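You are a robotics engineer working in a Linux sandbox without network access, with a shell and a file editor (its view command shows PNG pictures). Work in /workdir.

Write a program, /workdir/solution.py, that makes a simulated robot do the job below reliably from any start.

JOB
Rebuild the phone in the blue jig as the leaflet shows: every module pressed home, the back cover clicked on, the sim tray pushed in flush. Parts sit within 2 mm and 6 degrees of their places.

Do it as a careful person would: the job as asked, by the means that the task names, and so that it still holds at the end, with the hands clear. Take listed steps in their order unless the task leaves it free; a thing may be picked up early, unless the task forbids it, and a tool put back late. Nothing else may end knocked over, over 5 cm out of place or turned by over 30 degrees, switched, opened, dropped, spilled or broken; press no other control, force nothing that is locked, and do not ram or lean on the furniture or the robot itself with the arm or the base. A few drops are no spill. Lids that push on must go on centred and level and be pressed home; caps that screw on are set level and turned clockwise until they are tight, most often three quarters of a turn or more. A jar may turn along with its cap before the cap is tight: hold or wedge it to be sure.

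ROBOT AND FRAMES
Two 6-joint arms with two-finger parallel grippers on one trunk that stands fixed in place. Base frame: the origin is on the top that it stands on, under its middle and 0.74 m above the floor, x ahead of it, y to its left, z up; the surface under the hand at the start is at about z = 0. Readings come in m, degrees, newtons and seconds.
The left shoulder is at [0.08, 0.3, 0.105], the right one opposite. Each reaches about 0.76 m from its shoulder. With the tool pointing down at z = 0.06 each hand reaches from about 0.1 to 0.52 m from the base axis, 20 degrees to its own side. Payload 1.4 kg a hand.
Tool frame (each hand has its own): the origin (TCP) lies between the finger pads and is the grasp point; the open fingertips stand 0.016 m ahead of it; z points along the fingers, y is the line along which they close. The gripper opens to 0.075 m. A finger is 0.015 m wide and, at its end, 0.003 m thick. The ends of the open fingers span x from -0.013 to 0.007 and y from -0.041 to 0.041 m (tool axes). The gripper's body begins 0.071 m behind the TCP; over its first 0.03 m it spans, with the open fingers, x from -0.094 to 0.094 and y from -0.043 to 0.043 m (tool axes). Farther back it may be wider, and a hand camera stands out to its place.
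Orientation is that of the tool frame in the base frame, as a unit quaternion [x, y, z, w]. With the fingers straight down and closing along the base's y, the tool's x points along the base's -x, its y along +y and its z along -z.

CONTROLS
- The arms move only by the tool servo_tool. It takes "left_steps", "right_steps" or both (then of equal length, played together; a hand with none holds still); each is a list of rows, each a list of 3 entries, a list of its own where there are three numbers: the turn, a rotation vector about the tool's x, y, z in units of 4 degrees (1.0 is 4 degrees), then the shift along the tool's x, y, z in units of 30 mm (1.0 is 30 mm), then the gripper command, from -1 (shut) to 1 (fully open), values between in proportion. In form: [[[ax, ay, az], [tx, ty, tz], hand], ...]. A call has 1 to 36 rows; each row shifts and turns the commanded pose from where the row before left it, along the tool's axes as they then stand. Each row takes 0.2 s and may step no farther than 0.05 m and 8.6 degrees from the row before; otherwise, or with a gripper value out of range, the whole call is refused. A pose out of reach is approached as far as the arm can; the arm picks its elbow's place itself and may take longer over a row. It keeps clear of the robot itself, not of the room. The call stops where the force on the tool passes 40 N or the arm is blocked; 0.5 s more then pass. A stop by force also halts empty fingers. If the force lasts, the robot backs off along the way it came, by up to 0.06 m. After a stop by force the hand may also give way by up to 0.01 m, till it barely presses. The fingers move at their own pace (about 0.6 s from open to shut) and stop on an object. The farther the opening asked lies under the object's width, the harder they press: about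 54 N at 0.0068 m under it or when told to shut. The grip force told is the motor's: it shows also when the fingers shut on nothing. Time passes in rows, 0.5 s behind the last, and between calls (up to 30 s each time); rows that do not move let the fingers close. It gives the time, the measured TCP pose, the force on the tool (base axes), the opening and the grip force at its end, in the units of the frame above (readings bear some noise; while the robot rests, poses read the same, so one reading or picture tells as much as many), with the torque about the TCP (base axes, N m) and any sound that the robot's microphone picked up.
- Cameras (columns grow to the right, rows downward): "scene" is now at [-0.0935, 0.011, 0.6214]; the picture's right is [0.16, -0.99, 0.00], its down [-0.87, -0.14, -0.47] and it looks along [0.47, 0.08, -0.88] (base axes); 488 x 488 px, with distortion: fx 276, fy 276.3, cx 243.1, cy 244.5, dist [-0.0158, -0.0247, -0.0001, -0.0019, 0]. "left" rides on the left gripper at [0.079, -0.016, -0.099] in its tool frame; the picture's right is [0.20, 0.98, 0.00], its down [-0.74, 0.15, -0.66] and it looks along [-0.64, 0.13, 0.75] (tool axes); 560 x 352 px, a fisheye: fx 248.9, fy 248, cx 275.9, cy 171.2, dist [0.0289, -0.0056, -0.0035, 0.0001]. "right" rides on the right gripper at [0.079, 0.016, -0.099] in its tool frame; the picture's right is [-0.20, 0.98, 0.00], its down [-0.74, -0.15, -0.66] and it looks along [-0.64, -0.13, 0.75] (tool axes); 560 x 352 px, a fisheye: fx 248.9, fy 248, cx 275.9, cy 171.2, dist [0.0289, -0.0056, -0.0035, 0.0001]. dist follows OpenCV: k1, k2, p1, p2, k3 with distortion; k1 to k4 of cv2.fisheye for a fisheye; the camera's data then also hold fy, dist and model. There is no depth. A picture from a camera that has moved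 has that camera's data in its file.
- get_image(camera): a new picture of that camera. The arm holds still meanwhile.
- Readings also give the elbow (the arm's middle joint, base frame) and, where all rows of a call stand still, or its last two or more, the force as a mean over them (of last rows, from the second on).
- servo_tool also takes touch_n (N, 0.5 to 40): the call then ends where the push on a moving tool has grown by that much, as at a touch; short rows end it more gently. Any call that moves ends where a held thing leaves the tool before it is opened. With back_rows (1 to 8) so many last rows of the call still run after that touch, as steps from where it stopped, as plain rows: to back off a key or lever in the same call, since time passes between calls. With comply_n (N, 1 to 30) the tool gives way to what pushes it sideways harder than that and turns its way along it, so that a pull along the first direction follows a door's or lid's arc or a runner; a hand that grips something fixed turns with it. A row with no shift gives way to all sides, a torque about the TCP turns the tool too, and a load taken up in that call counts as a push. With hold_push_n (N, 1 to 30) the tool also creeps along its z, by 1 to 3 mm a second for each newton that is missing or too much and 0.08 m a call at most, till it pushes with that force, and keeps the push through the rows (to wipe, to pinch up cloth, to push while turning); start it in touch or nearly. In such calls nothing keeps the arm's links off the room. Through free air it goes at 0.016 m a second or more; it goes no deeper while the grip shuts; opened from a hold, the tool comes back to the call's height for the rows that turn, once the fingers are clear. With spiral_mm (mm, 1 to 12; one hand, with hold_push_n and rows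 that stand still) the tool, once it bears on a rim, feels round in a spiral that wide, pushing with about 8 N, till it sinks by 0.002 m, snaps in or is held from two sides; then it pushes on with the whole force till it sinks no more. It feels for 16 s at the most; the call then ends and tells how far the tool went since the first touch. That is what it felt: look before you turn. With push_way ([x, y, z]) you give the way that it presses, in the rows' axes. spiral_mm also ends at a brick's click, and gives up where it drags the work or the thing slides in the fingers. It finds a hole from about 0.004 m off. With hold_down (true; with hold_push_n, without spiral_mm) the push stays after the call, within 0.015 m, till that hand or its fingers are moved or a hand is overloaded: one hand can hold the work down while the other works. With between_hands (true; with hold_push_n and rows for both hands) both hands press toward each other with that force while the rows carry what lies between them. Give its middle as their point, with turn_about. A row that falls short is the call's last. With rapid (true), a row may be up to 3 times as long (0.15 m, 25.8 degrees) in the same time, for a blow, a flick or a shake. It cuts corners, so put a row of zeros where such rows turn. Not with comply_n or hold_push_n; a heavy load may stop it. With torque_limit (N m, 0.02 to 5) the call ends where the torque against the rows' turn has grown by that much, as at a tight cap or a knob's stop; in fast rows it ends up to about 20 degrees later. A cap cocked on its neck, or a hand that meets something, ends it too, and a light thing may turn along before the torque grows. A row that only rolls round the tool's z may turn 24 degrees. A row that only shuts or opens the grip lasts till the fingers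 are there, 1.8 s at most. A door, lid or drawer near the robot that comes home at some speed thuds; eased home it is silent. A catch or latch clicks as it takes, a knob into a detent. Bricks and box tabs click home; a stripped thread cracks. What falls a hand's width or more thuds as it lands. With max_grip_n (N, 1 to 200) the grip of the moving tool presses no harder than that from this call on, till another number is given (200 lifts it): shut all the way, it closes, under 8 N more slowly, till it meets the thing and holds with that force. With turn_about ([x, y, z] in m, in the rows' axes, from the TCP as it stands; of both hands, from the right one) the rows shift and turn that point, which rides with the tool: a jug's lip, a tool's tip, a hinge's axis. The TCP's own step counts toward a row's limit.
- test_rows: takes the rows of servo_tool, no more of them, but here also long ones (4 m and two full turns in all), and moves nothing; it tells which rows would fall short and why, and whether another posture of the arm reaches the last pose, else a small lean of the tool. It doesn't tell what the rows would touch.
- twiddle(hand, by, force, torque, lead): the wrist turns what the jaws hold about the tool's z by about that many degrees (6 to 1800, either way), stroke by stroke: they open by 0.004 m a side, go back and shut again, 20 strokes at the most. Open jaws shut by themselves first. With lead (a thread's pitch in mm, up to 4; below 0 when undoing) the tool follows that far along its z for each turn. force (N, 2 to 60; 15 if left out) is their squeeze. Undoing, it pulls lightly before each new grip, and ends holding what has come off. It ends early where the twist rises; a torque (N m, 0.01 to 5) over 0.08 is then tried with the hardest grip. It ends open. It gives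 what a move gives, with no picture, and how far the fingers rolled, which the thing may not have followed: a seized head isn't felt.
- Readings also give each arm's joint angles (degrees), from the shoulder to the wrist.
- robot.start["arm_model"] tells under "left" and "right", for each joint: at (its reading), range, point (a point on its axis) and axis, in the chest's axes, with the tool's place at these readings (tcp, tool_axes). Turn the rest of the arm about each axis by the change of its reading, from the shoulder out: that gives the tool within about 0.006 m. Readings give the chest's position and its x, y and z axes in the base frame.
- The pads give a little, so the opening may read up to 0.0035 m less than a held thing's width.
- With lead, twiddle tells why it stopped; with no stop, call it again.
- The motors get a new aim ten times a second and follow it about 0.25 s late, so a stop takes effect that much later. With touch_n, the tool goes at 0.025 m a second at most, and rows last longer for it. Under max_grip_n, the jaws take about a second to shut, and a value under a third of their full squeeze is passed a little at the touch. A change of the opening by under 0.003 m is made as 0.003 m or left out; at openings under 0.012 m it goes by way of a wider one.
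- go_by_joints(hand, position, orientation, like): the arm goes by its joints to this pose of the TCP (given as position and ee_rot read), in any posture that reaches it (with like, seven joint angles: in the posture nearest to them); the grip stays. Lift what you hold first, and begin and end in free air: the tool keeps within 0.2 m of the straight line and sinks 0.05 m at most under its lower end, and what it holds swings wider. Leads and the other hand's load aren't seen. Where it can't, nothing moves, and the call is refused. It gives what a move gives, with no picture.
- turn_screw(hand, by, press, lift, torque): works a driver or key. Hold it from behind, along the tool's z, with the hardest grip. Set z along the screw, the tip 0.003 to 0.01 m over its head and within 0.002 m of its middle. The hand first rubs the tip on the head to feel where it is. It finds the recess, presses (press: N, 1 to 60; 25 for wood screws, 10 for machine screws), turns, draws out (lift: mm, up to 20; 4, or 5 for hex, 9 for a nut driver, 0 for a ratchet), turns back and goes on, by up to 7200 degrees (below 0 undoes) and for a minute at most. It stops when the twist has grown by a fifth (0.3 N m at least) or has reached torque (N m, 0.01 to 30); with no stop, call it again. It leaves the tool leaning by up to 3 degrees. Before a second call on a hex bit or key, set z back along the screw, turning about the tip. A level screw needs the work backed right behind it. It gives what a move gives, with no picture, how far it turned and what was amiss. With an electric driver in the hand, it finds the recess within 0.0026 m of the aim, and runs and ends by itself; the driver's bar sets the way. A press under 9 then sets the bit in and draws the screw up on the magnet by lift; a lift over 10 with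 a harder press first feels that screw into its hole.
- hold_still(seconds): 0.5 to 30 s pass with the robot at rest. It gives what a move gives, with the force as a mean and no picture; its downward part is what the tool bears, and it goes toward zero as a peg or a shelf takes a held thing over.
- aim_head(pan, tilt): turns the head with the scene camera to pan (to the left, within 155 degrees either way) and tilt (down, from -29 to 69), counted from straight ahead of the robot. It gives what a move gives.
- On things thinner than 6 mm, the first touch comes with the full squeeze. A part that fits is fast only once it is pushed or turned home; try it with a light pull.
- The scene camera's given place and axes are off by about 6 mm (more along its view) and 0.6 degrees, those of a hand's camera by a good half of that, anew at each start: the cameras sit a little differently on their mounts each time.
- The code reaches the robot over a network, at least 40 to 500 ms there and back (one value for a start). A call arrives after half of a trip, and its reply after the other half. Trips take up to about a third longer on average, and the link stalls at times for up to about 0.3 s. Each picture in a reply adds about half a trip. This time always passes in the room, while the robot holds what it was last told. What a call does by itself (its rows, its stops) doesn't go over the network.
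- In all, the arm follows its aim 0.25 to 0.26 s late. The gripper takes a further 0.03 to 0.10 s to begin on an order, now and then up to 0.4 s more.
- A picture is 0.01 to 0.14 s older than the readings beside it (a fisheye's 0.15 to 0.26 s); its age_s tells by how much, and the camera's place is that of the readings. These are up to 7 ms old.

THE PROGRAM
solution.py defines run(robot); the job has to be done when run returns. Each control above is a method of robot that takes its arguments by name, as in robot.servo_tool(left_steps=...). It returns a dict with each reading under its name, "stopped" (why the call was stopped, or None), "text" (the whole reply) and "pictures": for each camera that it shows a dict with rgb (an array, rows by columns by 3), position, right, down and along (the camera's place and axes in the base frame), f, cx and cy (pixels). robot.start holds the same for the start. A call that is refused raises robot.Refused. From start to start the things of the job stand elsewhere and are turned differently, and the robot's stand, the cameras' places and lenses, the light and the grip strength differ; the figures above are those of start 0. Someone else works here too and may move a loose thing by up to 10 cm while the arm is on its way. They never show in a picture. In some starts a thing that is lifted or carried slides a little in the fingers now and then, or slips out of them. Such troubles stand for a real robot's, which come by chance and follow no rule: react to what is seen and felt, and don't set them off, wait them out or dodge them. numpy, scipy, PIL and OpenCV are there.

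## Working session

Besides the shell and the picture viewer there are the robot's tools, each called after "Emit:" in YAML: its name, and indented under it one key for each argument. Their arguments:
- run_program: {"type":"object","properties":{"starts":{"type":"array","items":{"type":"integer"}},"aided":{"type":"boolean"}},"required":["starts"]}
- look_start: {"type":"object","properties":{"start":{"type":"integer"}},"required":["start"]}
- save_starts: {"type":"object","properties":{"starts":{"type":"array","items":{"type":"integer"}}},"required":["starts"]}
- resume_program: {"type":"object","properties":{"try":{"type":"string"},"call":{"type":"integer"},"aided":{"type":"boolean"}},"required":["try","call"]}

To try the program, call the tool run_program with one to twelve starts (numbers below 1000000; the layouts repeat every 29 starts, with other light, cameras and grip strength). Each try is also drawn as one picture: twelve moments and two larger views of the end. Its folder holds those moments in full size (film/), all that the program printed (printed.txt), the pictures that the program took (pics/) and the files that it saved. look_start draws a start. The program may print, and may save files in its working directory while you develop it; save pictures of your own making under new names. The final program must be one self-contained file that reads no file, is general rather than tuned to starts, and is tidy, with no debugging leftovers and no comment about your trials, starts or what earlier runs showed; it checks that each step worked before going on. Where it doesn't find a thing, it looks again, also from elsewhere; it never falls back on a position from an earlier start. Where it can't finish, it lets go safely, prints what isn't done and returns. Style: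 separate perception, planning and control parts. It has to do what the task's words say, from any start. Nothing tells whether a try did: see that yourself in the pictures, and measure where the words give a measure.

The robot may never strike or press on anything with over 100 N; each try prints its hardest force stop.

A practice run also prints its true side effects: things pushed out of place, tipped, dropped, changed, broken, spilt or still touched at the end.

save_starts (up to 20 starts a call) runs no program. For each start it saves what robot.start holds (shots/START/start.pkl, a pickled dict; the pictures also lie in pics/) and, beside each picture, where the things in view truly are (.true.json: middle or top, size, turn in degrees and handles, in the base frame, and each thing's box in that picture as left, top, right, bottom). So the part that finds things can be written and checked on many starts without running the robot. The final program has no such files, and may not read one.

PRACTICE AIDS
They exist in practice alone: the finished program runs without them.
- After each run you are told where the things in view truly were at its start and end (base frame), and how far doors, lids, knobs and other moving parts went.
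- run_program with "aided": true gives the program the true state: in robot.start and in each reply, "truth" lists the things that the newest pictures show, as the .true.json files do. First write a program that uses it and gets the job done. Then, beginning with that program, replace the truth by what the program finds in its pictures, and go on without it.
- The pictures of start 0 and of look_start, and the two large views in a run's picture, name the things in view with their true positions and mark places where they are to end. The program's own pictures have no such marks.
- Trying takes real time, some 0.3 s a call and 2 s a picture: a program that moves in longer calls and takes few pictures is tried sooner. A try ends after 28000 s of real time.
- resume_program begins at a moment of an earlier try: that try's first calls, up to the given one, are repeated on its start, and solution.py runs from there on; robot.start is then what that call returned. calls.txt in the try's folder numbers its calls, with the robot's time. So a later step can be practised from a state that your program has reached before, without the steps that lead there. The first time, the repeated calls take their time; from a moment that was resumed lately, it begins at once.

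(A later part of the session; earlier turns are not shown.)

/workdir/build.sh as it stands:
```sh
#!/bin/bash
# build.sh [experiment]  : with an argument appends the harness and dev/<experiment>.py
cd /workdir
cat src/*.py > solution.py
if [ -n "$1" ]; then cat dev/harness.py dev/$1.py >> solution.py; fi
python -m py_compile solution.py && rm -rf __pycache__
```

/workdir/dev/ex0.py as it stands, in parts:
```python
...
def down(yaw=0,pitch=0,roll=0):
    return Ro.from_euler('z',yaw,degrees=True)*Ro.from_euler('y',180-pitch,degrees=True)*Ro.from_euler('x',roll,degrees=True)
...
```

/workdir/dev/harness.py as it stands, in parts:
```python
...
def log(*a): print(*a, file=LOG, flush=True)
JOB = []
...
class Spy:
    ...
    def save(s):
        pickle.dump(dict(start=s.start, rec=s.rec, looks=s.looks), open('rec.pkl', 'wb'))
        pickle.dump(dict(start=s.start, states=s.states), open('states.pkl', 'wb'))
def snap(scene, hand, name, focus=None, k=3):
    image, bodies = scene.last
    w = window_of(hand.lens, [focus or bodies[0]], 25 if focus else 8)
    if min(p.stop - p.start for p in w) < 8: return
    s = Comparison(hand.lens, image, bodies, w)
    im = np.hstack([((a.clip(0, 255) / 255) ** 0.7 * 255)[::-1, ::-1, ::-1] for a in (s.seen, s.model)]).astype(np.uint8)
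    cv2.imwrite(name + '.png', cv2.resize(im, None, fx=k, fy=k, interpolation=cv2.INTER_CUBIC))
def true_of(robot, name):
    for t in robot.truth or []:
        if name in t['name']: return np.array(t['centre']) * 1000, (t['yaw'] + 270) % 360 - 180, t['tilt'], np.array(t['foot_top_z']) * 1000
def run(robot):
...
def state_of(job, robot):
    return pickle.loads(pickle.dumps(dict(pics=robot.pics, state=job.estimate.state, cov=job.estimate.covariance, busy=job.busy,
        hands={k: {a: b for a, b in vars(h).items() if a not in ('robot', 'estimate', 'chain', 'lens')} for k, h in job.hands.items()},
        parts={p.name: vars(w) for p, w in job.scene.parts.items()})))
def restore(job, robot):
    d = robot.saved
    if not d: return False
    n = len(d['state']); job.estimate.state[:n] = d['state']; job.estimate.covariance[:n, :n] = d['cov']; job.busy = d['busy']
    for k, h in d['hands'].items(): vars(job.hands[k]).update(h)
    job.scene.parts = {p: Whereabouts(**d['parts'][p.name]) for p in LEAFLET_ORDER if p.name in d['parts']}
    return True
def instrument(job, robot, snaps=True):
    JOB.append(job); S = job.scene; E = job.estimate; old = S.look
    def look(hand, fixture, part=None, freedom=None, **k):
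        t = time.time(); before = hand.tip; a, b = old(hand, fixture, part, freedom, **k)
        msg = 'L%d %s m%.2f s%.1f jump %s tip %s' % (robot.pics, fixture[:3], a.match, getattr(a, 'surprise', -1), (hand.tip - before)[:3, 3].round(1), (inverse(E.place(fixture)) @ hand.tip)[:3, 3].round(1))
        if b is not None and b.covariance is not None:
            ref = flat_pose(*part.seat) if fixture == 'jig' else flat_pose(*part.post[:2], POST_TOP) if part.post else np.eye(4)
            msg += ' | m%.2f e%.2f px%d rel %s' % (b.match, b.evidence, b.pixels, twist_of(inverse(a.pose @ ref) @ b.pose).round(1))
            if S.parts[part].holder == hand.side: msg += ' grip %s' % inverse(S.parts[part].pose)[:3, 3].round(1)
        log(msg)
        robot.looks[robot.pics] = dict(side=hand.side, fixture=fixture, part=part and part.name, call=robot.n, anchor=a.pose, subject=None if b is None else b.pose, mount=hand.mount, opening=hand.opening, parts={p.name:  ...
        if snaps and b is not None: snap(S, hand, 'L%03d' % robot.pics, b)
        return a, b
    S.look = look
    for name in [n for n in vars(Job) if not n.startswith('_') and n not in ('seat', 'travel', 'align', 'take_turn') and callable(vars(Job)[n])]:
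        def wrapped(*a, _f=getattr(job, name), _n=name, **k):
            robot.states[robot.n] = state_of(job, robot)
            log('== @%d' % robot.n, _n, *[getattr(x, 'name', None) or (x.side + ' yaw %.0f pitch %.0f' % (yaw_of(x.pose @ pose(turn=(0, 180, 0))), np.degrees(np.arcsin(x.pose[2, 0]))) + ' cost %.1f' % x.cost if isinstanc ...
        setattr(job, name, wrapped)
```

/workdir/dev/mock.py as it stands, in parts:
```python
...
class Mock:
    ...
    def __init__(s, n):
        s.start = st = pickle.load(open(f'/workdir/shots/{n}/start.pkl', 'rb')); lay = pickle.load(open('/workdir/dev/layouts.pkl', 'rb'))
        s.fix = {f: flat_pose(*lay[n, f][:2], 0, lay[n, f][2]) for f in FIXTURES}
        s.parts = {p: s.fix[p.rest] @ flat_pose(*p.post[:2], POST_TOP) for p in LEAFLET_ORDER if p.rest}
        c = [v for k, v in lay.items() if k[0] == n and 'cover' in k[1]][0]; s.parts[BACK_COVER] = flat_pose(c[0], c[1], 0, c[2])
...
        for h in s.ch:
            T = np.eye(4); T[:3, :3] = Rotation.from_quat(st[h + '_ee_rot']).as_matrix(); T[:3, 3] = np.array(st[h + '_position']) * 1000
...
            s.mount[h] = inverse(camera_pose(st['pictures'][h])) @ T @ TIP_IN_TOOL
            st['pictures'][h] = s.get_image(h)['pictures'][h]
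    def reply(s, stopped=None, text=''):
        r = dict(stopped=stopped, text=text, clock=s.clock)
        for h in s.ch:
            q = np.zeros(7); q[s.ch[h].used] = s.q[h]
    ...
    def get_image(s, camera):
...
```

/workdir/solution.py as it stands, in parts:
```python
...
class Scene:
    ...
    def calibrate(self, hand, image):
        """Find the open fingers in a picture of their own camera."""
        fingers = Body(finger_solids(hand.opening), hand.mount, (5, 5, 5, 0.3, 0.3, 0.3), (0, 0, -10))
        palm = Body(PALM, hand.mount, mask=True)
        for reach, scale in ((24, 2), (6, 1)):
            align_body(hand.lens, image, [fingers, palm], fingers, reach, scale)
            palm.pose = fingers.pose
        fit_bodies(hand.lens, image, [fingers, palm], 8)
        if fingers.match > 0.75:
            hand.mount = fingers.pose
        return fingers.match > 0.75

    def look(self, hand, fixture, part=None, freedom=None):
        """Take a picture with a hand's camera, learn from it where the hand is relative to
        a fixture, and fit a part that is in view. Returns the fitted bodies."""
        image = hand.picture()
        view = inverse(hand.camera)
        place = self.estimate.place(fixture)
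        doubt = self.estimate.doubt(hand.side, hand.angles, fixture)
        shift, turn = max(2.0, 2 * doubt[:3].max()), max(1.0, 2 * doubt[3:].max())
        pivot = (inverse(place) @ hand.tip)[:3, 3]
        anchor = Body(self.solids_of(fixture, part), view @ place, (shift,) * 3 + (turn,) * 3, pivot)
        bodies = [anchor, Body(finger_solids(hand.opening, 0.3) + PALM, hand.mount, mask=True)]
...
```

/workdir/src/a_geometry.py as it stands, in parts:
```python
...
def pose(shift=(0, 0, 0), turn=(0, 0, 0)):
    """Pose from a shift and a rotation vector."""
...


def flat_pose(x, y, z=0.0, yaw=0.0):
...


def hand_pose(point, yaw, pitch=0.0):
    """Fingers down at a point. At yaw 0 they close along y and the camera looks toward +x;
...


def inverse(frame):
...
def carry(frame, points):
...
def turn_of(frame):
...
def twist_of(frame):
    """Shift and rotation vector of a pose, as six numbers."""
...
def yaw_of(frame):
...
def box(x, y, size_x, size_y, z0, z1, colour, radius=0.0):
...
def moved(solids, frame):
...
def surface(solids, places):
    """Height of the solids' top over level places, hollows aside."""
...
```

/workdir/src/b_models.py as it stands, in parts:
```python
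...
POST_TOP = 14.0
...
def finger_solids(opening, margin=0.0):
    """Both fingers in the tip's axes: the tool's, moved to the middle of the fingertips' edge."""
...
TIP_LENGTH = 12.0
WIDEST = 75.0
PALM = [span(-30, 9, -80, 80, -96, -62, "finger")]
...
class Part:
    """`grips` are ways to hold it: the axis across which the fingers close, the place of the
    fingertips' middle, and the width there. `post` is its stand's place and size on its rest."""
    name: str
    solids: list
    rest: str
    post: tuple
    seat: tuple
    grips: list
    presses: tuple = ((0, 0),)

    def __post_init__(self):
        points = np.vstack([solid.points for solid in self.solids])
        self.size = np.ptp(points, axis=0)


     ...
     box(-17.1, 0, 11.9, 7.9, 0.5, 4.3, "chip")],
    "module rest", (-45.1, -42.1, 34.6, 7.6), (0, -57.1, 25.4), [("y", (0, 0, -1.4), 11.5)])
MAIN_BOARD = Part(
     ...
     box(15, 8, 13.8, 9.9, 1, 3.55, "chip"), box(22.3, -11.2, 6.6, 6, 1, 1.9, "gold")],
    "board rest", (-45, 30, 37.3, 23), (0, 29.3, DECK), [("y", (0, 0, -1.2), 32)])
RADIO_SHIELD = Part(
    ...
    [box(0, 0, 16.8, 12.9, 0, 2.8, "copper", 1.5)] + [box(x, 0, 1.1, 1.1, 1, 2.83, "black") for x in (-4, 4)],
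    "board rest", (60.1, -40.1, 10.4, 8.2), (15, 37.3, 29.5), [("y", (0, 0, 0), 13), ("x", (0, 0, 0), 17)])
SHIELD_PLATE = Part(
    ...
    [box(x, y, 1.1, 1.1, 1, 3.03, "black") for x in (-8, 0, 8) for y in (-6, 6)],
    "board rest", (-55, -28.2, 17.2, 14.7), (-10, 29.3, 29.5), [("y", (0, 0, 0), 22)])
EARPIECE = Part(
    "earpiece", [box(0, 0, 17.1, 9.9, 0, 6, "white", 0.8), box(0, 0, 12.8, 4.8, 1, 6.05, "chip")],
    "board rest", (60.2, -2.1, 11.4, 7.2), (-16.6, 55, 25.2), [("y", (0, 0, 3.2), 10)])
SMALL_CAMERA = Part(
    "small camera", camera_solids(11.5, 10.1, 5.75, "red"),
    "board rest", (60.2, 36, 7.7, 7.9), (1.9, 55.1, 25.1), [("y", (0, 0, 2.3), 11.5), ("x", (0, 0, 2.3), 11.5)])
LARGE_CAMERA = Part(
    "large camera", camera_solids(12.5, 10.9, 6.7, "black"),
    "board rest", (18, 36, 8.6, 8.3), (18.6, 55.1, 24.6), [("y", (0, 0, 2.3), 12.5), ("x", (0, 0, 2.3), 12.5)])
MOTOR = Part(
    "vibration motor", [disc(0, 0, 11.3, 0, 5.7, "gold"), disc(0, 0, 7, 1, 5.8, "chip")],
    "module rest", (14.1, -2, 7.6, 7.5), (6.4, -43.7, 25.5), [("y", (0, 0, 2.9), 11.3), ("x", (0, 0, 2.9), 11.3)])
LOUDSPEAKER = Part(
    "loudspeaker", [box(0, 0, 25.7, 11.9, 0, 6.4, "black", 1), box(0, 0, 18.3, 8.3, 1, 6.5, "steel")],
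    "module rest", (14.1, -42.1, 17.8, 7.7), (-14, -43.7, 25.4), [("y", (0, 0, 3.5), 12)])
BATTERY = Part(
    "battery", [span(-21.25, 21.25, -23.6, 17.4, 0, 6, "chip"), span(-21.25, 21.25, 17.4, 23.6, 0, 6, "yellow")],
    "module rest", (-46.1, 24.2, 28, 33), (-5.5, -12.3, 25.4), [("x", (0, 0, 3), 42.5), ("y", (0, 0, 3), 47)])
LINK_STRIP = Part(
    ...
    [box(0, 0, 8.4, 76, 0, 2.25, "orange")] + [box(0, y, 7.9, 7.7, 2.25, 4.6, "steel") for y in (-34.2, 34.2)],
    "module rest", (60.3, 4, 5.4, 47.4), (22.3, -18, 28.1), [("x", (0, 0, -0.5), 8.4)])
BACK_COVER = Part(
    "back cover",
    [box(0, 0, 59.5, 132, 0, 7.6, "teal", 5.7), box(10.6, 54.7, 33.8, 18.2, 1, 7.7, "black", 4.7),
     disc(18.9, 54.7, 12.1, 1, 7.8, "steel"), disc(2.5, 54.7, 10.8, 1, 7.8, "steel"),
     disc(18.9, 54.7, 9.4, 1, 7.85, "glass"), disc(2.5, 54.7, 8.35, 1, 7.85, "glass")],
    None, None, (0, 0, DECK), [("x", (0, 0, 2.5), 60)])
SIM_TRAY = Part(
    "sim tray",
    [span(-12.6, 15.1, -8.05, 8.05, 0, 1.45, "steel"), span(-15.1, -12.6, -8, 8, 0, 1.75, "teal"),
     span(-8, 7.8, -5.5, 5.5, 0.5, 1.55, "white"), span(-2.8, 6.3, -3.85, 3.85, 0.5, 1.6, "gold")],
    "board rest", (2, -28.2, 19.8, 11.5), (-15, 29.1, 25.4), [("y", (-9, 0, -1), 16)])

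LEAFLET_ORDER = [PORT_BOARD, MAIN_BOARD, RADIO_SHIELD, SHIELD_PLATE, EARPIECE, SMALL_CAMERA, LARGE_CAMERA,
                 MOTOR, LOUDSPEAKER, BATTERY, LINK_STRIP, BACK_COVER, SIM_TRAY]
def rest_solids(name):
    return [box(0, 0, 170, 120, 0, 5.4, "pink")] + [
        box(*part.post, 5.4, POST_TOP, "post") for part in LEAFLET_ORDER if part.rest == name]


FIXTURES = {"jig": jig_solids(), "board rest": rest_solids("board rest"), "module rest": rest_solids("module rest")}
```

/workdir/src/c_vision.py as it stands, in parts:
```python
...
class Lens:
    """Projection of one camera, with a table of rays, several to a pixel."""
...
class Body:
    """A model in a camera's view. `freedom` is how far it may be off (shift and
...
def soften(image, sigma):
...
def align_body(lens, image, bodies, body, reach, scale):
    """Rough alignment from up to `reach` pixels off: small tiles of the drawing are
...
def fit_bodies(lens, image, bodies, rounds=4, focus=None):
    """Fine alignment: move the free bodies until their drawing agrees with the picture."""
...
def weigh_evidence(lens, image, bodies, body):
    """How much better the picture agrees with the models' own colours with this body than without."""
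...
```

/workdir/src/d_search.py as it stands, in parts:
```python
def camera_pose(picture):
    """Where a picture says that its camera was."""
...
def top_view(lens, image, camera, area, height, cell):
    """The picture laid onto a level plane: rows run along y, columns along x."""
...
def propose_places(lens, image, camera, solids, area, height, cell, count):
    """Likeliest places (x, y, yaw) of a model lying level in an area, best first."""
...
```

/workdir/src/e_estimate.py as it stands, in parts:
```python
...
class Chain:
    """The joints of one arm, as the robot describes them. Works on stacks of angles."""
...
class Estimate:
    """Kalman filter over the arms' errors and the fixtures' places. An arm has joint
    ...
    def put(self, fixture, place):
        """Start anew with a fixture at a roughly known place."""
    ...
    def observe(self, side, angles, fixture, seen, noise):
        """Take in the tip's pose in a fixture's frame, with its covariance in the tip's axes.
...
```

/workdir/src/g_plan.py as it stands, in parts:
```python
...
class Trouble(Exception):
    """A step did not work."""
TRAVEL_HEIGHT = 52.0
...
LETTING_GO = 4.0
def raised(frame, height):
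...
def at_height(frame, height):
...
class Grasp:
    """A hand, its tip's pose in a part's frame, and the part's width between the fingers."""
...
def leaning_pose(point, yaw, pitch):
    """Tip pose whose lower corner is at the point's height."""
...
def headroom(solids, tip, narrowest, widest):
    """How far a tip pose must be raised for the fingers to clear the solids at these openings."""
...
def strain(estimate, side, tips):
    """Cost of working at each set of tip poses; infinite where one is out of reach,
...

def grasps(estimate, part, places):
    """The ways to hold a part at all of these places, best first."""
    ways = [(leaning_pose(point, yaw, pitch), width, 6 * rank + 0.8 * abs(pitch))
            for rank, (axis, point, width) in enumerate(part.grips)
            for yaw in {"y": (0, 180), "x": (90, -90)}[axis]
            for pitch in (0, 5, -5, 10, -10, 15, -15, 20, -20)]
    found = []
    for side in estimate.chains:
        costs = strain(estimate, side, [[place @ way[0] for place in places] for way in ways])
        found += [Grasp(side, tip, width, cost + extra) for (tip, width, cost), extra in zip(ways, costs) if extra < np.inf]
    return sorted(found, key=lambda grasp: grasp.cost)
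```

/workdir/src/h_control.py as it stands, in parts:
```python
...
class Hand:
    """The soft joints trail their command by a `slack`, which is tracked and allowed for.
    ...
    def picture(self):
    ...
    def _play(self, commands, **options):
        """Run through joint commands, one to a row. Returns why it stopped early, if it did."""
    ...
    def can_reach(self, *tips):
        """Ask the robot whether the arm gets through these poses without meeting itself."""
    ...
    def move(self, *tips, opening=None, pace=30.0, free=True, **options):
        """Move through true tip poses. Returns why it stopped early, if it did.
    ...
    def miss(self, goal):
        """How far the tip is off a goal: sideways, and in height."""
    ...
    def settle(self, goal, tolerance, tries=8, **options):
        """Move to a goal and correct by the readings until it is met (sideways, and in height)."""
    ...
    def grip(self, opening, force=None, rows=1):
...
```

View /workdir/pics/a.png

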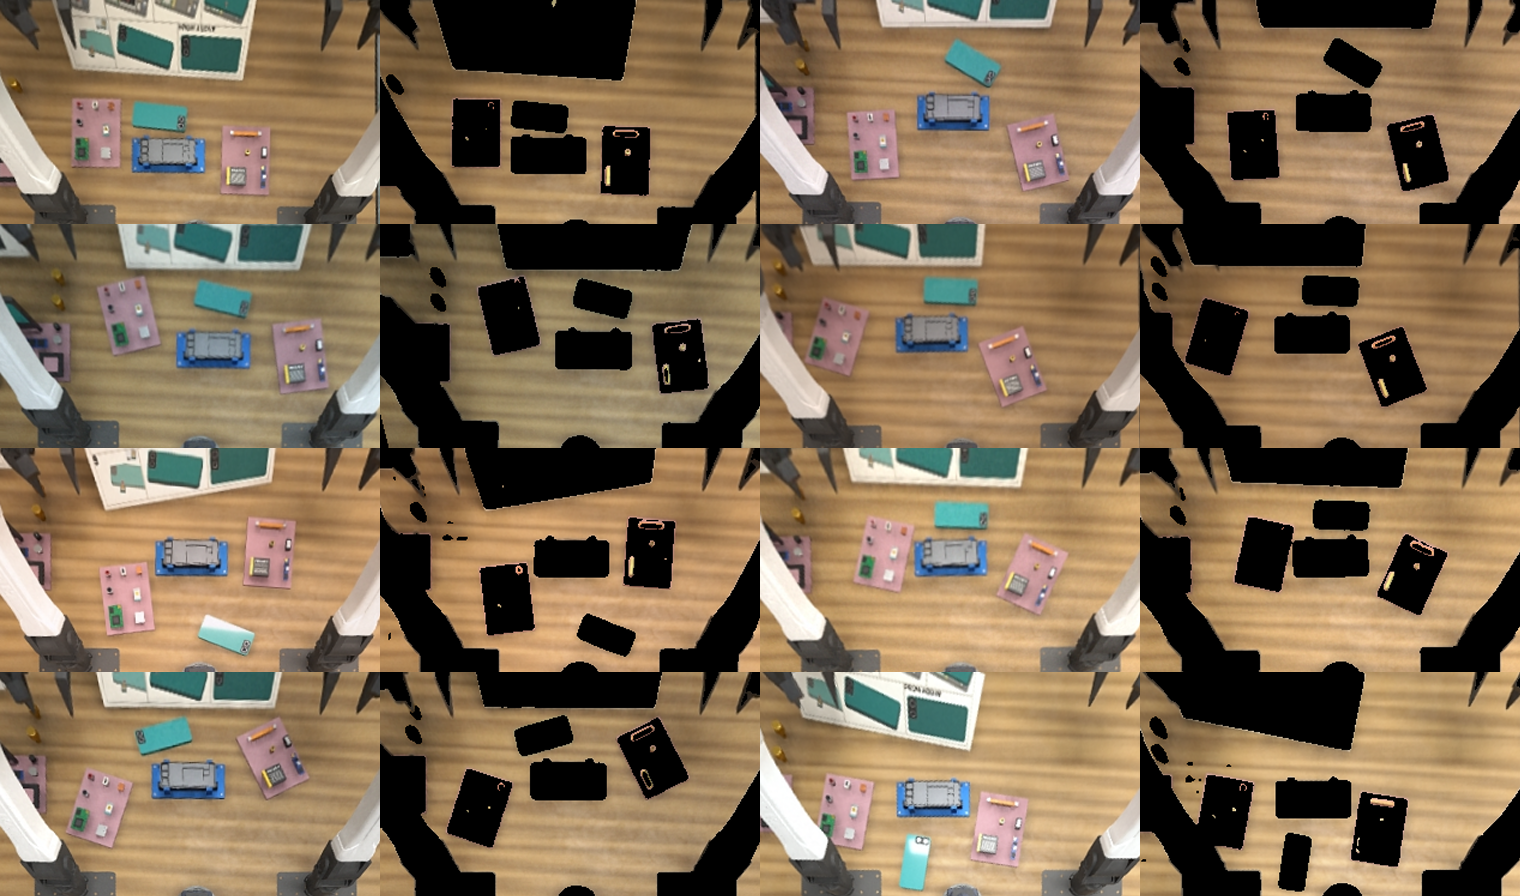

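```bash
cd /workdir && python - <<'EOF'
p='src/b_models.py'; s=open(p).read()
s=s.replace('''    grips: list
    presses: tuple = ((0, 0),)

    def __post_init__(self):
        points = np.vstack([solid.points for solid in self.solids])
        self.size = np.ptp(points, axis=0)
''','''    grips: list
    snaps: bool = True

    def __post_init__(self):
        self.size = np.ptp(np.vstack([solid.points for solid in self.solids]), axis=0)
        self.top = surface(self.solids, np.zeros((1, 2)))[0]
''')
s=s.replace('(-45.1, -42.1, 34.6, 7.6)','(-45.1, -42.1, 34.6, 7.6, 14)').replace('(-45, 30, 37.3, 23)','(-45, 30, 39.5, 20.5, 14.3)')
s=s.replace('(60.1, -40.1, 10.4, 8.2)','(60.1, -40.1, 10.4, 7.4, 16)').replace('(-55, -28.2, 17.2, 14.7)','(-55, -28.2, 17.2, 14.5, 16)')
s=s.replace('(60.2, -2.1, 11.4, 7.2), (-16.6, 55, 25.2), [("y", (0, 0, 3.2), 10)])','(60.2, -2.1, 11.4, 7.2, 14), (-16.6, 55, 25.2), [("y", (0, 0, 3.2), 10)], snaps=False)')
s=s.replace('(60.2, 36, 7.7, 7.9)','(60.2, 36, 7.7, 7.9, 14)').replace('(18, 36, 8.6, 8.3)','(18, 36, 8.6, 8.3, 14)')
s=s.replace('(14.1, -2, 7.6, 7.5), (6.4, -43.7, 25.5), [("y", (0, 0, 2.9), 11.3), ("x", (0, 0, 2.9), 11.3)])','(14.1, -2, 7.6, 7.5, 14), (6.4, -43.7, 25.5),\n    [("y", (0, 0, 2.9), 11.3), ("x", (0, 0, 2.9), 11.3)], snaps=False)')
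s=s.replace('(14.1, -42.1, 17.8, 7.7)','(14.1, -42.1, 17.8, 7.7, 14)')
s=s.replace('(-46.1, 24.2, 28, 33), (-5.5, -12.3, 25.4), [("x", (0, 0, 3), 42.5), ("y", (0, 0, 3), 47)])','(-46.1, 24.2, 28, 33, 14), (-5.5, -12.3, 25.4),\n    [("x", (0, 0, 3), 42.5), ("y", (0, 0, 3), 47)], snaps=False)')
s=s.replace('(60.3, 4, 5.4, 47.4)','(60.3, 4, 5.4, 47.4, 14)')
s=s.replace('(2, -28.2, 19.8, 11.5), (-15, 29.1, 25.4), [("y", (-9, 0, -1), 16)])','(2, -28.2, 19.8, 11.5, 14), (-15, 29.1, 25.1), [("y", (-10, 0, -3.2), 16)], snaps=False)')
s=s.replace('''    return [box(0, 0, 170, 120, 0, 5.4, "pink")] + [
        box(*part.post, 5.4, POST_TOP, "post") for part in LEAFLET_ORDER if part.rest == name]''','''    return [box(0, 0, 170, 120, 0, 6, "pink")] + [
        box(*part.post[:4], 6, part.post[4], "post") for part in LEAFLET_ORDER if part.rest == name]''')
open(p,'w').write(s)
EOF
cat > src/f_scene.py <<'EOF'


# ----------------------------------------------------------------------------
# Perception: what lies where.
# ----------------------------------------------------------------------------

WORK_AREA = (40, 600, -450, 500)


@dataclass
class Whereabouts:
    """A part's pose on its `holder`: a fixture, a hand, or, where it lies loose, itself."""
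    holder: str
    pose: np.ndarray


@dataclass
class Sighting:
    """What a look showed: whether it found the fixture, and the part's pose on its holder if it found that."""
    fixture: bool
    part: np.ndarray = None


class Scene:
    GOOD_MATCH = 0.58
    CELL = 4

    def __init__(self, robot, estimate):
        self.robot, self.estimate = robot, estimate
        self.lens = Lens(robot.start["pictures"]["scene"])
        self.parts = {part: Whereabouts(part.rest, flat_pose(*part.post[:2], POST_TOP)) if part.rest else
                      Whereabouts(part.name, np.eye(4)) for part in LEAFLET_ORDER}

    def solids_of(self, fixture, without=None):
        return FIXTURES.get(fixture, []) + [solid for part, where in self.parts.items()
                                            if where.holder == fixture and part is not without
                                            for solid in moved(part.solids, where.pose)]

    def place_of(self, part):
        return self.estimate.place(self.parts[part].holder) @ self.parts[part].pose

    def overview(self):
        return self.robot.get_image(camera="scene")["pictures"]["scene"]

    def find_from_afar(self, picture, fixture):
        """Look for a large thing in a picture of the scene camera, and note its place."""
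        solids, image, camera = self.solids_of(fixture), picture["rgb"].astype(np.float32), camera_pose(picture)
        height = np.median([solid.points[:, 2].mean() for solid in solids])
        places = propose_places(self.lens, image, camera, solids, WORK_AREA, min(height, 16), 3, 3)
        bodies = [Body(solids, inverse(camera) @ flat_pose(x, y, 0, yaw), (8, 8, 0.5, 0.1, 0.1, 5))
                  for x, y, yaw, score in places if score > 0.75 * places[0][3]]
        for body in bodies:
            align_body(self.lens, image, [body], body, 5, 1)
            fit_bodies(self.lens, image, [body], 5)
        best = max(bodies, key=lambda body: body.match)
        if best.match > self.GOOD_MATCH:
            self.estimate.put(fixture, camera @ best.pose)
        return best.match > self.GOOD_MATCH

    def clearance(self, picture, part):
        """A function that tells how far table places are from everything but this part."""
        seen, inside, _ = top_view(self.lens, picture["rgb"].astype(np.float32), camera_pose(picture), WORK_AREA, 0, self.CELL)
        hue = np.log(soften(seen, 0.8) + 20)
        hue -= hue.mean(-1, keepdims=True)
        bare = inside & (np.linalg.norm(hue - np.median(hue[inside], 0), axis=-1) < 0.13)
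        cells = np.stack(np.mgrid[:bare.shape[0], :bare.shape[1]][::-1], -1) * self.CELL + WORK_AREA[::2]

        def covered(place, size):
            return (abs((cells - place[:2, 3]) @ place[:2, :2]) < np.divide(size, 2)).all(-1)

        bare |= covered(self.place_of(part), part.size[:2] + 30)
        for name, solids in FIXTURES.items():
            bare &= ~covered(self.estimate.place(name), np.ptp(solids[0].points, axis=0)[:2])
        distance = cv2.distanceTransform(np.pad(bare, 1).astype(np.uint8), cv2.DIST_L2, 5)[1:-1, 1:-1] * self.CELL

        def at(places):
            columns, rows = ((places[..., :2] - WORK_AREA[::2]) / self.CELL).round().astype(int).T
            return distance[rows.clip(0, len(distance) - 1), columns.clip(0, distance.shape[1] - 1)].T
        return at

    def calibrate(self, hand, image):
        """Find the open fingers in a picture of their own camera."""
        fingers = Body(finger_solids(hand.opening), hand.mount, (5, 5, 5, 0.3, 0.3, 0.3), (0, 0, -10))
        palm = Body(PALM, hand.mount, mask=True)
        for reach, scale in ((24, 2), (6, 1)):
            align_body(hand.lens, image, [fingers, palm], fingers, reach, scale)
            palm.pose = fingers.pose
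        fit_bodies(hand.lens, image, [fingers, palm], 8)
        if fingers.match > 0.75:
            hand.mount = fingers.pose
        return fingers.match > 0.75

    def look(self, hand, fixture, part=None, freedom=None):
        """Take a picture with a hand's camera, learn from it where the hand is relative to
        a fixture, and measure a part that is on that fixture or in the hand."""
        image, place = hand.picture(), self.estimate.place(fixture)
        where = self.parts.get(part)
        held = part is not None and where.holder == hand.side
        loose = part is not None and where.holder == part.name
        doubt = self.estimate.doubt(hand.side, hand.angles, fixture)
        shift, turn = max(2.0, 2 * doubt[:3].max()), max(1.0, 2 * doubt[3:].max())
        anchor = Body(self.solids_of(fixture, None if loose else part), inverse(hand.camera) @ place,
                      (shift,) * 3 + (turn,) * 3, (inverse(place) @ hand.tip)[:3, 3])
        bodies = [anchor, Body(finger_solids(hand.opening, 0.3) + PALM, hand.mount, mask=True)]
        if held:
            bodies.append(Body(part.solids, hand.mount @ where.pose))
        for reach, scale in ((60, 3), (16, 2), (6, 1))[0 if shift > 6 else 1 if shift > 3 else 2:]:
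            align_body(hand.lens, image, bodies, anchor, reach, scale)
        if part is not None and not held and not loose:
            bodies.append(Body(part.solids, anchor.pose @ where.pose))
        fit_bodies(hand.lens, image, bodies, 5)
        sighting = Sighting(anchor.match > self.GOOD_MATCH)
        if sighting.fixture:
            seen = inverse(anchor.pose) @ hand.mount
            axes = np.kron(np.eye(2), seen[:3, :3])
            noise = 9 * axes.T @ anchor.covariance @ axes + 0.04 ** 2 * np.eye(6)
            anchor.surprise = self.estimate.observe(hand.side, hand.angles, fixture, seen, noise)
            if loose:
                sighting.part = where.pose
        if len(bodies) > 2:
            subject, holder = bodies[2], hand.mount if held else anchor.pose
            subject.pose, subject.freedom, anchor.freedom = holder @ where.pose, freedom, None
            fit_bodies(hand.lens, image, bodies, 6)
            subject.evidence = weigh_evidence(hand.lens, image, bodies, subject)
            if subject.match > self.GOOD_MATCH and subject.evidence > 0:
                sighting.part = inverse(holder) @ subject.pose
        self.last = image, bodies
        return sighting
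EOF
python - <<'EOF'
p='/workdir/src/g_plan.py'; s=open(p).read()
i=s.index('def grasps(')
s=s[:i]+'''def grasps(estimate, part, places):
    """The ways to hold a part at all of these places, best first."""
    yaws, pitches = {"y": (0, 180), "x": (90, -90)}, (0, 5, -5, 10, -10, 15, -15, 20, -20)
    if part is SIM_TRAY:
        yaws, pitches = {"y": (0,)}, (30, 25, 35, 20, 15)
    ways = [(leaning_pose(point, yaw, pitch), width, 6 * rank + 0.8 * abs(pitch - pitches[0]))
            for rank, (axis, point, width) in enumerate(part.grips) for yaw in yaws[axis] for pitch in pitches]
    found = []
    for side in estimate.chains:
        costs = strain(estimate, side, [[place @ way[0] for place in places] for way in ways])
        found += [Grasp(side, tip, width, cost + extra) for (tip, width, cost), extra in zip(ways, costs) if extra < np.inf]
    return sorted(found, key=lambda grasp: grasp.cost)


def stopovers(estimate, part, here, seat, clearance):
    """Free places on the table to set a part down and take it anew, best first."""
    outline = np.array([(x, y, 0) for x in np.linspace(-0.5, 0.5, 5) for y in np.linspace(-0.5, 0.5, 9)]) * part.size
    shifts = sorted(np.mgrid[-300:301:15, -300:301:15].reshape(2, -1).T, key=np.linalg.norm)
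    found = []
    for turn in (45, -45, 75, -75, 110, -110, 0):
        places = [flat_pose(*(here[:2, 3] + shift), 0, yaw_of(here) + turn) for shift in shifts]
        room = clearance(np.array([carry(place, outline) for place in places])).min(1)
        for place in [place for place, free in zip(places, room) if free > 20][:60:6]:
            legs = [grasps(estimate, part, ends) for ends in ((here, place), (place, seat))]
            if all(legs):
                found.append((legs[0][0].cost + legs[1][0].cost + 0.05 * np.linalg.norm(place[:2, 3] - here[:2, 3]), place))
    return [place for _, place in sorted(found, key=lambda entry: entry[0])]


def pushing_poses(seat):
    """Tip poses, with their sides, at which a corner of the shut fingers has pushed the tray home."""
    end = carry(seat, (-SIM_TRAY.size[0] / 2, 0, 0.9))
    return [hand_pose(end, yaw_of(seat) + yaw, pitch) @ pose((TIP_LENGTH / 2, 0, 0))
            for yaw in (0, 15, -15, 30, -30) for pitch in (48, 54)]
'''
open(p,'w').write(s)
EOF
cat > src/i_job.py <<'EOF'


# ----------------------------------------------------------------------------
# Control: the steps of the job.
# ----------------------------------------------------------------------------

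LYING = (1.5, 1.5, 0.02, 0.05, 0.05, 4)
HELD = (1.5, 0.1, 0.3, 0.2, 3, 0.3)
LANDED = (1.5, 1.5, 0.5, 3, 3, 5)
SLIDING = (3, 0.3, 0.1, 0.3, 1, 1)
PROUD = 1.2
GRIP_FORCE = 15


class Job:
    def __init__(self, robot):
        self.robot = robot
        start = robot.start
        self.estimate = Estimate({side: Chain(start["arm_model"][side], start["chest position"]) for side in ("left", "right")})
        self.scene = Scene(robot, self.estimate)
        self.hands = {side: Hand(robot, side, self.estimate) for side in self.estimate.chains}
        self.busy = list(self.hands)

    def survey(self):
        for name in [*FIXTURES, BACK_COVER.name]:
            self.scene.find_from_afar(self.robot.start["pictures"]["scene"], name)
        for hand in self.hands.values():
            self.scene.calibrate(hand, self.robot.start["pictures"][hand.side]["rgb"].astype(np.float32))

    def seat(self, part):
        return self.estimate.place("jig") @ flat_pose(*part.seat)

    def take_turn(self, side=None):
        """Clear the other hand, or both, out of the way."""
        for other in self.busy:
            if other != side:
                hand = self.hands[other]
                self.travel(hand, hand_pose((230, np.sign(hand.chain.points[0, 1]) * 350, 110), 0))
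        self.busy = [side] if side else []
        return self.hands.get(side)

    def travel(self, hand, goal, opening=None):
        """Up, over and down to a goal."""
        route = [at_height(tip, TRAVEL_HEIGHT) for tip in (hand.tip, goal) if tip[2, 3] < TRAVEL_HEIGHT - 3]
        if hand.move(*route, goal, opening=opening):
            raise Trouble(f"the {hand.side} hand was stopped on its way")

    def look(self, hand, fixture, part=None, freedom=None):
        sighting = self.scene.look(hand, fixture, part, freedom)
        if not sighting.fixture:
            raise Trouble(f"the {fixture} is not where it was")
        return sighting.part

    def align(self, hand, goal, look, tolerance, tries=4):
        """Move and look in turns until the hand is at a goal, which the looks may shift."""
        for _ in range(tries):
            hand.settle(goal(), np.multiply(tolerance, 0.8), pace=6)
            look()
            if np.less(hand.miss(goal()), tolerance).all():
                return True
        return False

    def reachable(self, side, tips):
        """Whether a hand can come down to all of these poses, with some room to spare."""
        hand, route = self.take_turn(side), []
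        for tip in tips:
            inward = hand.chain.points[0] - tip[:3, 3]
            low = pose((*(6 * inward[:2] / np.linalg.norm(inward[:2])), -3)) @ tip
            route += [at_height(tip, TRAVEL_HEIGHT), low, at_height(tip, TRAVEL_HEIGHT)]
        return hand.can_reach(*route)

    def choose(self, part, places):
        for grasp in grasps(self.estimate, part, places)[:14]:
            if self.reachable(grasp.side, [place @ grasp.pose for place in places]):
                return grasp
        return None

    def pick(self, part, grasp):
        hand, where = self.take_turn(grasp.side), self.scene.parts[part]
        fixture = where.holder

        def goal():
            return self.scene.place_of(part) @ grasp.pose

        def look():
            seen = self.look(hand, fixture, part, LYING)
            if seen is None:
                raise Trouble("it is not where it was")
            where.pose = seen

        self.travel(hand, at_height(goal(), TRAVEL_HEIGHT), min(grasp.width + 8 + 0.1 * grasp.width, WIDEST))
        look()
        hand.move(raised(goal(), part.size[2] - grasp.pose[2, 3] + 6))
        look()
        self.align(hand, goal, look, (0.9, 0.6))
        hand.grip(0, GRIP_FORCE, 4)
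        if abs(hand.opening - grasp.width + 0.7) > 1.5:
            raise Trouble("the fingers missed it")
        self.scene.look(hand, fixture, part, LYING)
        off = twist_of(inverse(grasp.pose) @ inverse(self.scene.place_of(part)) @ hand.tip) * (1, 0, 1, 0, 1, 0)
        log("held off", off)
        self.scene.parts[part] = Whereabouts(hand.side, inverse(grasp.pose @ pose(off[:3], off[3:])))
        hand.move(raised(hand.tip, 12), pace=6)
        return hand

    def watch_load(self, hand, part):
        """Look at the jig, and see that the part is still in the fingers as it was."""
        where = self.scene.parts[part]
        freedom = abs(np.kron(np.eye(2), where.pose[:3, :3].T)) @ HELD
        seen = self.look(hand, "jig", part, freedom)
        if hand.opening < 2:
            raise Trouble("it slipped out")
        if seen is not None:
            log("drift", (seen - where.pose)[:3, 3], turn_of(seen @ inverse(where.pose)))

    def place(self, hand, part, grasp):
        where = self.scene.parts[part]

        def goal(height):
            return raised(self.seat(part), height) @ inverse(where.pose)

        def look():
            self.watch_load(hand, part)

        self.travel(hand, at_height(goal(0), TRAVEL_HEIGHT - 5))
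        look()
        room = headroom(self.scene.solids_of("jig"), flat_pose(*part.seat) @ inverse(where.pose), grasp.width, grasp.width + LETTING_GO)
        drop = max(PROUD * part.snaps, room)
        hover = max(drop + 2.5, 32.5 - part.seat[2])
        log("drop", drop, "hover", hover)
        hand.move(goal(hover + 3))
        for attempt in range(5):
            self.align(hand, lambda: goal(hover), look, (0.55, 1.2), 2)
            hand.move(goal(drop - 1), pace=2, free=False)
            for _ in range(2):
                if hand.tip[2, 3] > goal(drop + 0.7)[2, 3]:
                    hand.move(goal(drop - 1), pace=2, free=False)
            look()
            log("landed", hand.tip[:3, 3] - goal(drop)[:3, 3])
            if hand.miss(goal(drop))[0] < 0.6 + 0.1 * attempt and hand.tip[2, 3] < goal(drop + 0.9 + 0.4 * attempt)[2, 3]:
                break
        hand.grip(grasp.width + LETTING_GO)
        self.scene.parts[part] = Whereabouts("jig", raised(flat_pose(*part.seat), PROUD * part.snaps))
        hand.move(raised(hand.tip, 12), pace=6)
        self.look(hand, "jig", part, LANDED)

    def set_down(self, hand, part, place):
        """Lay a held part on the table."""
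        goal = place @ inverse(self.scene.parts[part].pose)
        self.travel(hand, raised(goal, 8))
        hand.move(raised(goal, -2), pace=2, free=False)
        self.estimate.put(part.name, hand.tip @ self.scene.parts[part].pose)
        self.scene.parts[part] = Whereabouts(part.name, np.eye(4))
        hand.grip(min(hand.opening + 10, WIDEST))
        hand.move(raised(hand.tip, 20), pace=8)

    def lean(self, hand, direction, forces):
        """Push with rising forces until a snap is heard, then ease off."""
        base = hand.angles + hand.slack
        for force in forces:
            command = base + hand.leaning(np.multiply(direction, force))
            hand._play(list(np.linspace(hand.angles + hand.slack, command, 3)[1:]) + [command])
            snapped = "snap" in (hand.reply.get("heard") or "")
            if snapped or hand.reply["stopped"]:
                break
        if not hand.reply["stopped"]:
            hand._play(list(np.linspace(hand.angles + hand.slack, base, 5)[1:]) + [base])
        log("lean", force, snapped)
        return snapped

    def press(self, hand, part, grasp):
        def goal(height):
            return self.seat(part) @ pose((0, 0, part.top + height - grasp.pose[2, 3])) @ leaning(grasp) @ grasp.pose

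        def leaning(grasp):
            return pose((0, 0, 0.4 * TIP_LENGTH * abs(grasp.pose[2, 0])))

        hand.move(goal(8), opening=0)
        if hand.opening > 2:
            hand.grip(0)
        self.align(hand, lambda: goal(4.5), lambda: self.look(hand, "jig"), (0.9, 1.5))
        hand.move(goal(-2), pace=3, free=False)
        log("touch", (hand.tip - goal(0))[:3, 3])
        snapped = self.lean(hand, (0, 0, -1), (9, 15, 21, 27, 33) if part.snaps else (10, 20))
        log("after", (hand.tip - goal(0))[:3, 3])
        hand.move(raised(hand.tip, 15), pace=8)
        hand.grip(grasp.width + 8)
        self.scene.parts[part] = Whereabouts("jig", flat_pose(*part.seat))
        self.look(hand, "jig", part, LANDED)
        if part.snaps and not snapped:
            raise Trouble("it did not snap in")

    def insert(self, hand, part, grasp):
        """Put the tray's inner end into its slot. It is aimed high, since a blocked tip slides down."""
        where = self.scene.parts[part]

        def goal(out, height):
            return self.seat(part) @ pose((-part.size[0] - out, 0, height)) @ inverse(where.pose)

        def look():
            self.watch_load(hand, part)

        self.travel(hand, goal(14, 2))
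        look()
        for height in (0.8, 1.8, 0.2, 2.5):
            self.align(hand, lambda: goal(5, height), look, (0.5, 0.6))
            for out in (2, -1, -4, -7):
                hand.move(goal(out, height), pace=2, free=False)
                log("insert", out, (hand.tip - goal(out, 0))[:3, 3])
            if np.less(hand.miss(goal(-7, 0)), (2.5, 2.2)).all():
                break
        else:
            raise Trouble("it does not go into its slot")
        hand.move(goal(-12, 0), pace=2, free=False)
        self.scene.parts[part] = Whereabouts("jig", raised(flat_pose(*part.seat), 0) @ pose((12 - part.size[0], 0, 0)))
        hand.grip(grasp.width + LETTING_GO)
        hand.move(self.seat(part) @ pose((-24, 0, 0)) @ inverse(self.seat(part)) @ hand.tip, pace=6)
        self.look(hand, "jig", part, SLIDING)

    def push_flush(self, part):
        ways = [(side, tip) for tip in pushing_poses(flat_pose(*part.seat)) for side in sorted(self.hands, key=lambda side: side not in self.busy)]
        for side, tip in ways:
            def goal(out):
                return self.estimate.place("jig") @ pose((-out, 0, 0)) @ tip
            if strain(self.estimate, side, [[goal(26), goal(0)]])[0] < np.inf and self.reachable(side, [goal(26)]):
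                break
        else:
            raise Trouble("no hand can push it")
        hand = self.hands[side]
        if hand.miss(goal(26))[0] < 30:
            hand.move(goal(26), opening=0)
        else:
            self.travel(hand, goal(26), 0)
        self.align(hand, lambda: goal(23), lambda: self.look(hand, "jig"), (1, 1))
        for out in (17, 11, 5, -2):
            hand.move(goal(out), pace=2, free=False)
        self.lean(hand, self.estimate.place("jig")[:3, 0], (5, 10))
        log("pushed", (hand.tip - goal(0))[:3, 3])
        hand.move(goal(15), pace=6)
        hand.grip(45)
        self.scene.parts[part] = Whereabouts("jig", flat_pose(*part.seat))
        self.look(hand, "jig", part, SLIDING)

    def fetch(self, part):
        """Take a part so that it can be put in, by way of a stopover if the wrist cannot turn that far."""
        for _ in range(3):
            here, seat = self.scene.place_of(part), self.seat(part)
            if part is SIM_TRAY:
                seat = seat @ pose((-part.size[0] - 10, 0, 0))
            grasp = self.choose(part, [here, seat])
            if grasp:
                return self.pick(part, grasp), grasp
            self.take_turn()
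            clearance = self.scene.clearance(self.scene.overview(), part)
            for place in stopovers(self.estimate, part, here, seat, clearance)[:8]:
                grasp = self.choose(part, [place, seat]) and self.choose(part, [here, place])
                if grasp:
                    self.set_down(self.pick(part, grasp), part, place)
                    break
        raise Trouble("no hand can reach it")

    def fit_in(self, part):
        if part is BACK_COVER:
            self.take_turn()
            self.scene.find_from_afar(self.scene.overview(), part.name)
        hand, grasp = self.fetch(part)
        if part is SIM_TRAY:
            self.insert(hand, part, grasp)
            self.push_flush(part)
        else:
            self.place(hand, part, grasp)
            self.press(hand, part, grasp)
EOF
python - <<'EOF'
p='/workdir/dev/harness.py'; s=open(p).read()
a=s.index('def instrument'); 
s=s[:a]+'''def instrument(job, robot, snaps=True):
    JOB.append(job); S = job.scene; E = job.estimate; old = S.look
    def look(hand, fixture, part=None, freedom=None, **k):
        t = time.time(); before = hand.tip; r = old(hand, fixture, part, freedom, **k)
        a = S.last[1][0]; b = S.last[1][2] if len(S.last[1]) > 2 else None
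        msg = 'L%d %s m%.2f s%.1f jump %s tip %s' % (robot.pics, fixture[:3], a.match, getattr(a, 'surprise', -1), (hand.tip - before)[:3, 3].round(1), (inverse(E.place(fixture)) @ hand.tip)[:3, 3].round(1))
        if b is not None and b.covariance is not None:
            ref = flat_pose(*part.seat) if fixture == 'jig' else flat_pose(*part.post[:2], POST_TOP) if part.post else np.eye(4)
            msg += ' | m%.2f e%.2f px%d rel %s' % (b.match, b.evidence, b.pixels, twist_of(inverse(a.pose @ ref) @ b.pose).round(1))
        tr = true_of(robot, part.name) if part is not None and robot.truth else None
        if tr: msg += ' TRUE %s %.0f tilt %s' % (tr[0], tr[1], tr[2])
        log(msg)
        robot.looks[robot.pics] = dict(side=hand.side, fixture=fixture, part=part and part.name, call=robot.n, anchor=a.pose, subject=None if b is None else b.pose, mount=hand.mount, opening=hand.opening, parts={p.name: dict(vars(w)) for p, w in S.parts.items()}, truth=robot.truth, angles=hand.angles, tip=hand.tip, place=E.place(fixture))
        if snaps and (b is not None or part is not None): snap(S, hand, 'L%03d' % robot.pics, b or a, 3 if b else 2)
        return r
    S.look = look
    for name in [n for n in vars(Job) if not n.startswith('_') and n not in ('seat', 'travel', 'align', 'take_turn', 'look', 'reachable', 'watch_load', 'lean') and callable(vars(Job)[n])]:
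        def wrapped(*a, _f=getattr(job, name), _n=name, **k):
            robot.states[robot.n] = state_of(job, robot)
            log('== @%d' % robot.n, _n, *[getattr(x, 'name', None) or (x.side + ' yaw %.0f pitch %.0f' % (yaw_of(x.pose @ pose(turn=(0, 180, 0))), -np.degrees(np.arcsin(x.pose[2, 0]))) + ' cost %.1f' % x.cost if isinstance(x, Grasp) else '') for x in a], 'wall %.0f' % (time.time() - T0)); return _f(*a, **k)
        setattr(job, name, wrapped)
T0 = time.time()
'''
s=s.replace("pickle.dump(dict(start=s.start, rec=s.rec, looks=s.looks)","pickle.dump(dict(start=s.start, rec=s.rec, looks=s.looks, first_pic=s.saved['pics'] if s.saved else 0)")
s=s.replace("job.busy = d['busy']","job.busy = d['busy'] if isinstance(d['busy'], list) else [d['busy']]")
s=s.replace("job.scene.parts = {p: Whereabouts(**d['parts'][p.name]) for p in LEAFLET_ORDER if p.name in d['parts']}","job.scene.parts.update({p: Whereabouts(**d['parts'][p.name]) for p in LEAFLET_ORDER if p.name in d['parts']})")
s=s.replace("if name in t['name']:","if name in t['name'] and 'centre' in t:")
open(p,'w').write(s)
EOF
cat > dev/exp12.py <<'EOF'
def main(robot):
    job = Job(robot); instrument(job, robot); restore(job, robot) or job.survey()
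    for part in LEAFLET_ORDER:
        try: job.fit_in(part)
        except Trouble as t:
            log('TROUBLE', part.name, t); print('TROUBLE', part.name, t)
            for h in job.hands.values():
                if h.side in job.busy: h.grip(min(h.opening + 4, 75)); h.move(at_height(h.tip, 60))
            if job.scene.parts[part].holder in job.hands: job.scene.parts[part] = Whereabouts(part.name, np.eye(4))
        log('RESULT', part.name, true_of(robot, part.name), true_of(robot, 'phone frame'))
    job.take_turn()
EOF
rm -f dev/resume.txt; ./build.sh exp12; cat dev/mock.py
```

```text
"""Crude offline stand-in for the robot: perfect arms, my own renderer, no contact. usage: mock.py START [fast]"""
import sys, os, pickle, runpy, copy
import numpy as np
os.makedirs('/tmp/mock', exist_ok=True); os.chdir('/tmp/mock')
G = runpy.run_path('/workdir/solution.py'); G = G['run'].__globals__; globals().update({k: v for k, v in G.items() if not k.startswith('__')})
class Mock:
    class Refused(Exception): pass
    def __init__(s, n):
        s.start = st = pickle.load(open(f'/workdir/shots/{n}/start.pkl', 'rb')); lay = pickle.load(open('/workdir/dev/layouts.pkl', 'rb'))
        s.fix = {f: flat_pose(*lay[n, f][:2], 0, lay[n, f][2]) for f in FIXTURES}
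        s.parts = {p: s.fix[p.rest] @ flat_pose(*p.post[:2], POST_TOP) for p in LEAFLET_ORDER if p.rest}
        c = [v for k, v in lay.items() if k[0] == n and 'cover' in k[1]][0]; s.parts[BACK_COVER] = flat_pose(c[0], c[1], 0, c[2])
        s.ch = {h: Chain(st['arm_model'][h], st['chest position']) for h in ('left', 'right')}; s.T = {}; s.C = {}; s.link = {}; s.q = {}; s.op = {}; s.held = {}; s.lens = {}; s.mount = {}; s.clock = 0
        for h in s.ch:
            T = np.eye(4); T[:3, :3] = Rotation.from_quat(st[h + '_ee_rot']).as_matrix(); T[:3, 3] = np.array(st[h + '_position']) * 1000
            s.T[h] = T; s.C[h] = T; s.q[h] = s.ch[h].solve(T); s.link[h] = s.q[h].copy(); s.op[h] = 75; s.held[h] = None; s.lens[h] = Lens(st['pictures'][h])
            s.mount[h] = inverse(camera_pose(st['pictures'][h])) @ T @ TIP_IN_TOOL
            st['pictures'][h] = s.get_image(h)['pictures'][h]
    def reply(s, stopped=None, text=''):
        r = dict(stopped=stopped, text=text, clock=s.clock)
        for h in s.ch:
            q = np.zeros(7); q[s.ch[h].used] = s.q[h]
            r.update({h + '_position': s.T[h][:3, 3] / 1000, h + '_ee_rot': Rotation.from_matrix(s.T[h][:3, :3]).as_quat(), h + '_opening': s.op[h] / 1000, h + '_force': [0, 0, 0], h + '_grip_force': 0, h + '_joint angles': q})
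        return r
    def servo_tool(s, **k):
        h = 'left' if 'left_steps' in k else 'right'; rows = k[h + '_steps']; assert 1 <= len(rows) <= 36; s.clock += 0.8
        for turn, shift, g in rows:
            assert np.linalg.norm(turn) * 4 <= 8.6 and np.linalg.norm(shift) * 30 <= 50, (turn, shift)
            T = s.C[h] @ pose(np.array(shift) * 30, np.array(turn) * 4); q = s.ch[h].solve(T, s.q[h]); s.clock += 0.2
            if s.ch[h].room(q) < 0: print('OUT OF REACH', h, q); s.C[h] = s.T[h]; return s.reply(text='out of reach')
            tip = T @ TIP_IN_TOOL
            if 'touch_n' in k and tip[2, 3] < 31: s.C[h] = s.T[h]; return s.reply('touch', 'heard a click')
            s.C[h], want = T, (g + 1) * 37.5; b = np.array([.11, .3, .15, .1, .07, .08])
            s.q[h] = s.q[h].clip(q - b, q + b); s.link[h] = np.r_[np.clip(s.link[h][0], s.q[h][0] - .13, s.q[h][0] + .13), s.q[h][1:]]
            s.T[h] = s.ch[h].forward(s.q[h]); tip = s.ch[h].forward(s.link[h]) @ TIP_IN_TOOL
            if s.held[h] is None and want < s.op[h] - 1:
                for p, P in s.parts.items():
                    for axis, point, w in p.grips:
                        if np.linalg.norm(carry(inverse(P), tip[:3, 3]) - point) < 3 and want < w <= s.op[h]: s.held[h] = p, inverse(tip) @ P, w
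            if s.held[h] and want > s.held[h][2]:
                p = s.held[h][0]; s.held[h] = None; rel = inverse(s.fix['jig']) @ s.parts[p]
                if np.linalg.norm(rel[:2, 3] - p.seat[:2]) < 3: s.parts[p] = s.fix['jig'] @ flat_pose(*p.seat)
            s.op[h] = s.held[h][2] if s.held[h] else want
            if s.held[h]: s.parts[s.held[h][0]] = tip @ s.held[h][1]
        return s.reply()
    def test_rows(s, **k): return dict(text='every row is in reach', stopped=None)
    def get_image(s, camera):
        if camera == 'scene': return dict(pictures=dict(scene=s.start['pictures']['scene']), text='')
        V = s.mount[camera] @ inverse(s.ch[camera].forward(s.link[camera]) @ TIP_IN_TOOL); L = s.lens[camera]
        B = [Body(FIXTURES[f], V @ P) for f, P in s.fix.items()] + [Body(p.solids, V @ P) for p, P in s.parts.items()]
        B = [b for b in B if b.pose[2, 3] > 40] + [Body(finger_solids(s.op[camera]), s.mount[camera])]
        im = soften(Drawing(L, B, (slice(0, L.height), slice(0, L.width))).paint(), 0.7) + np.random.normal(0, 2, (L.height, L.width, 3))
        return dict(pictures={camera: dict(s.start['pictures'][camera], rgb=im.clip(0, 255).astype(np.uint8))}, text='')
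G['run'](Mock(int(sys.argv[1])))
```

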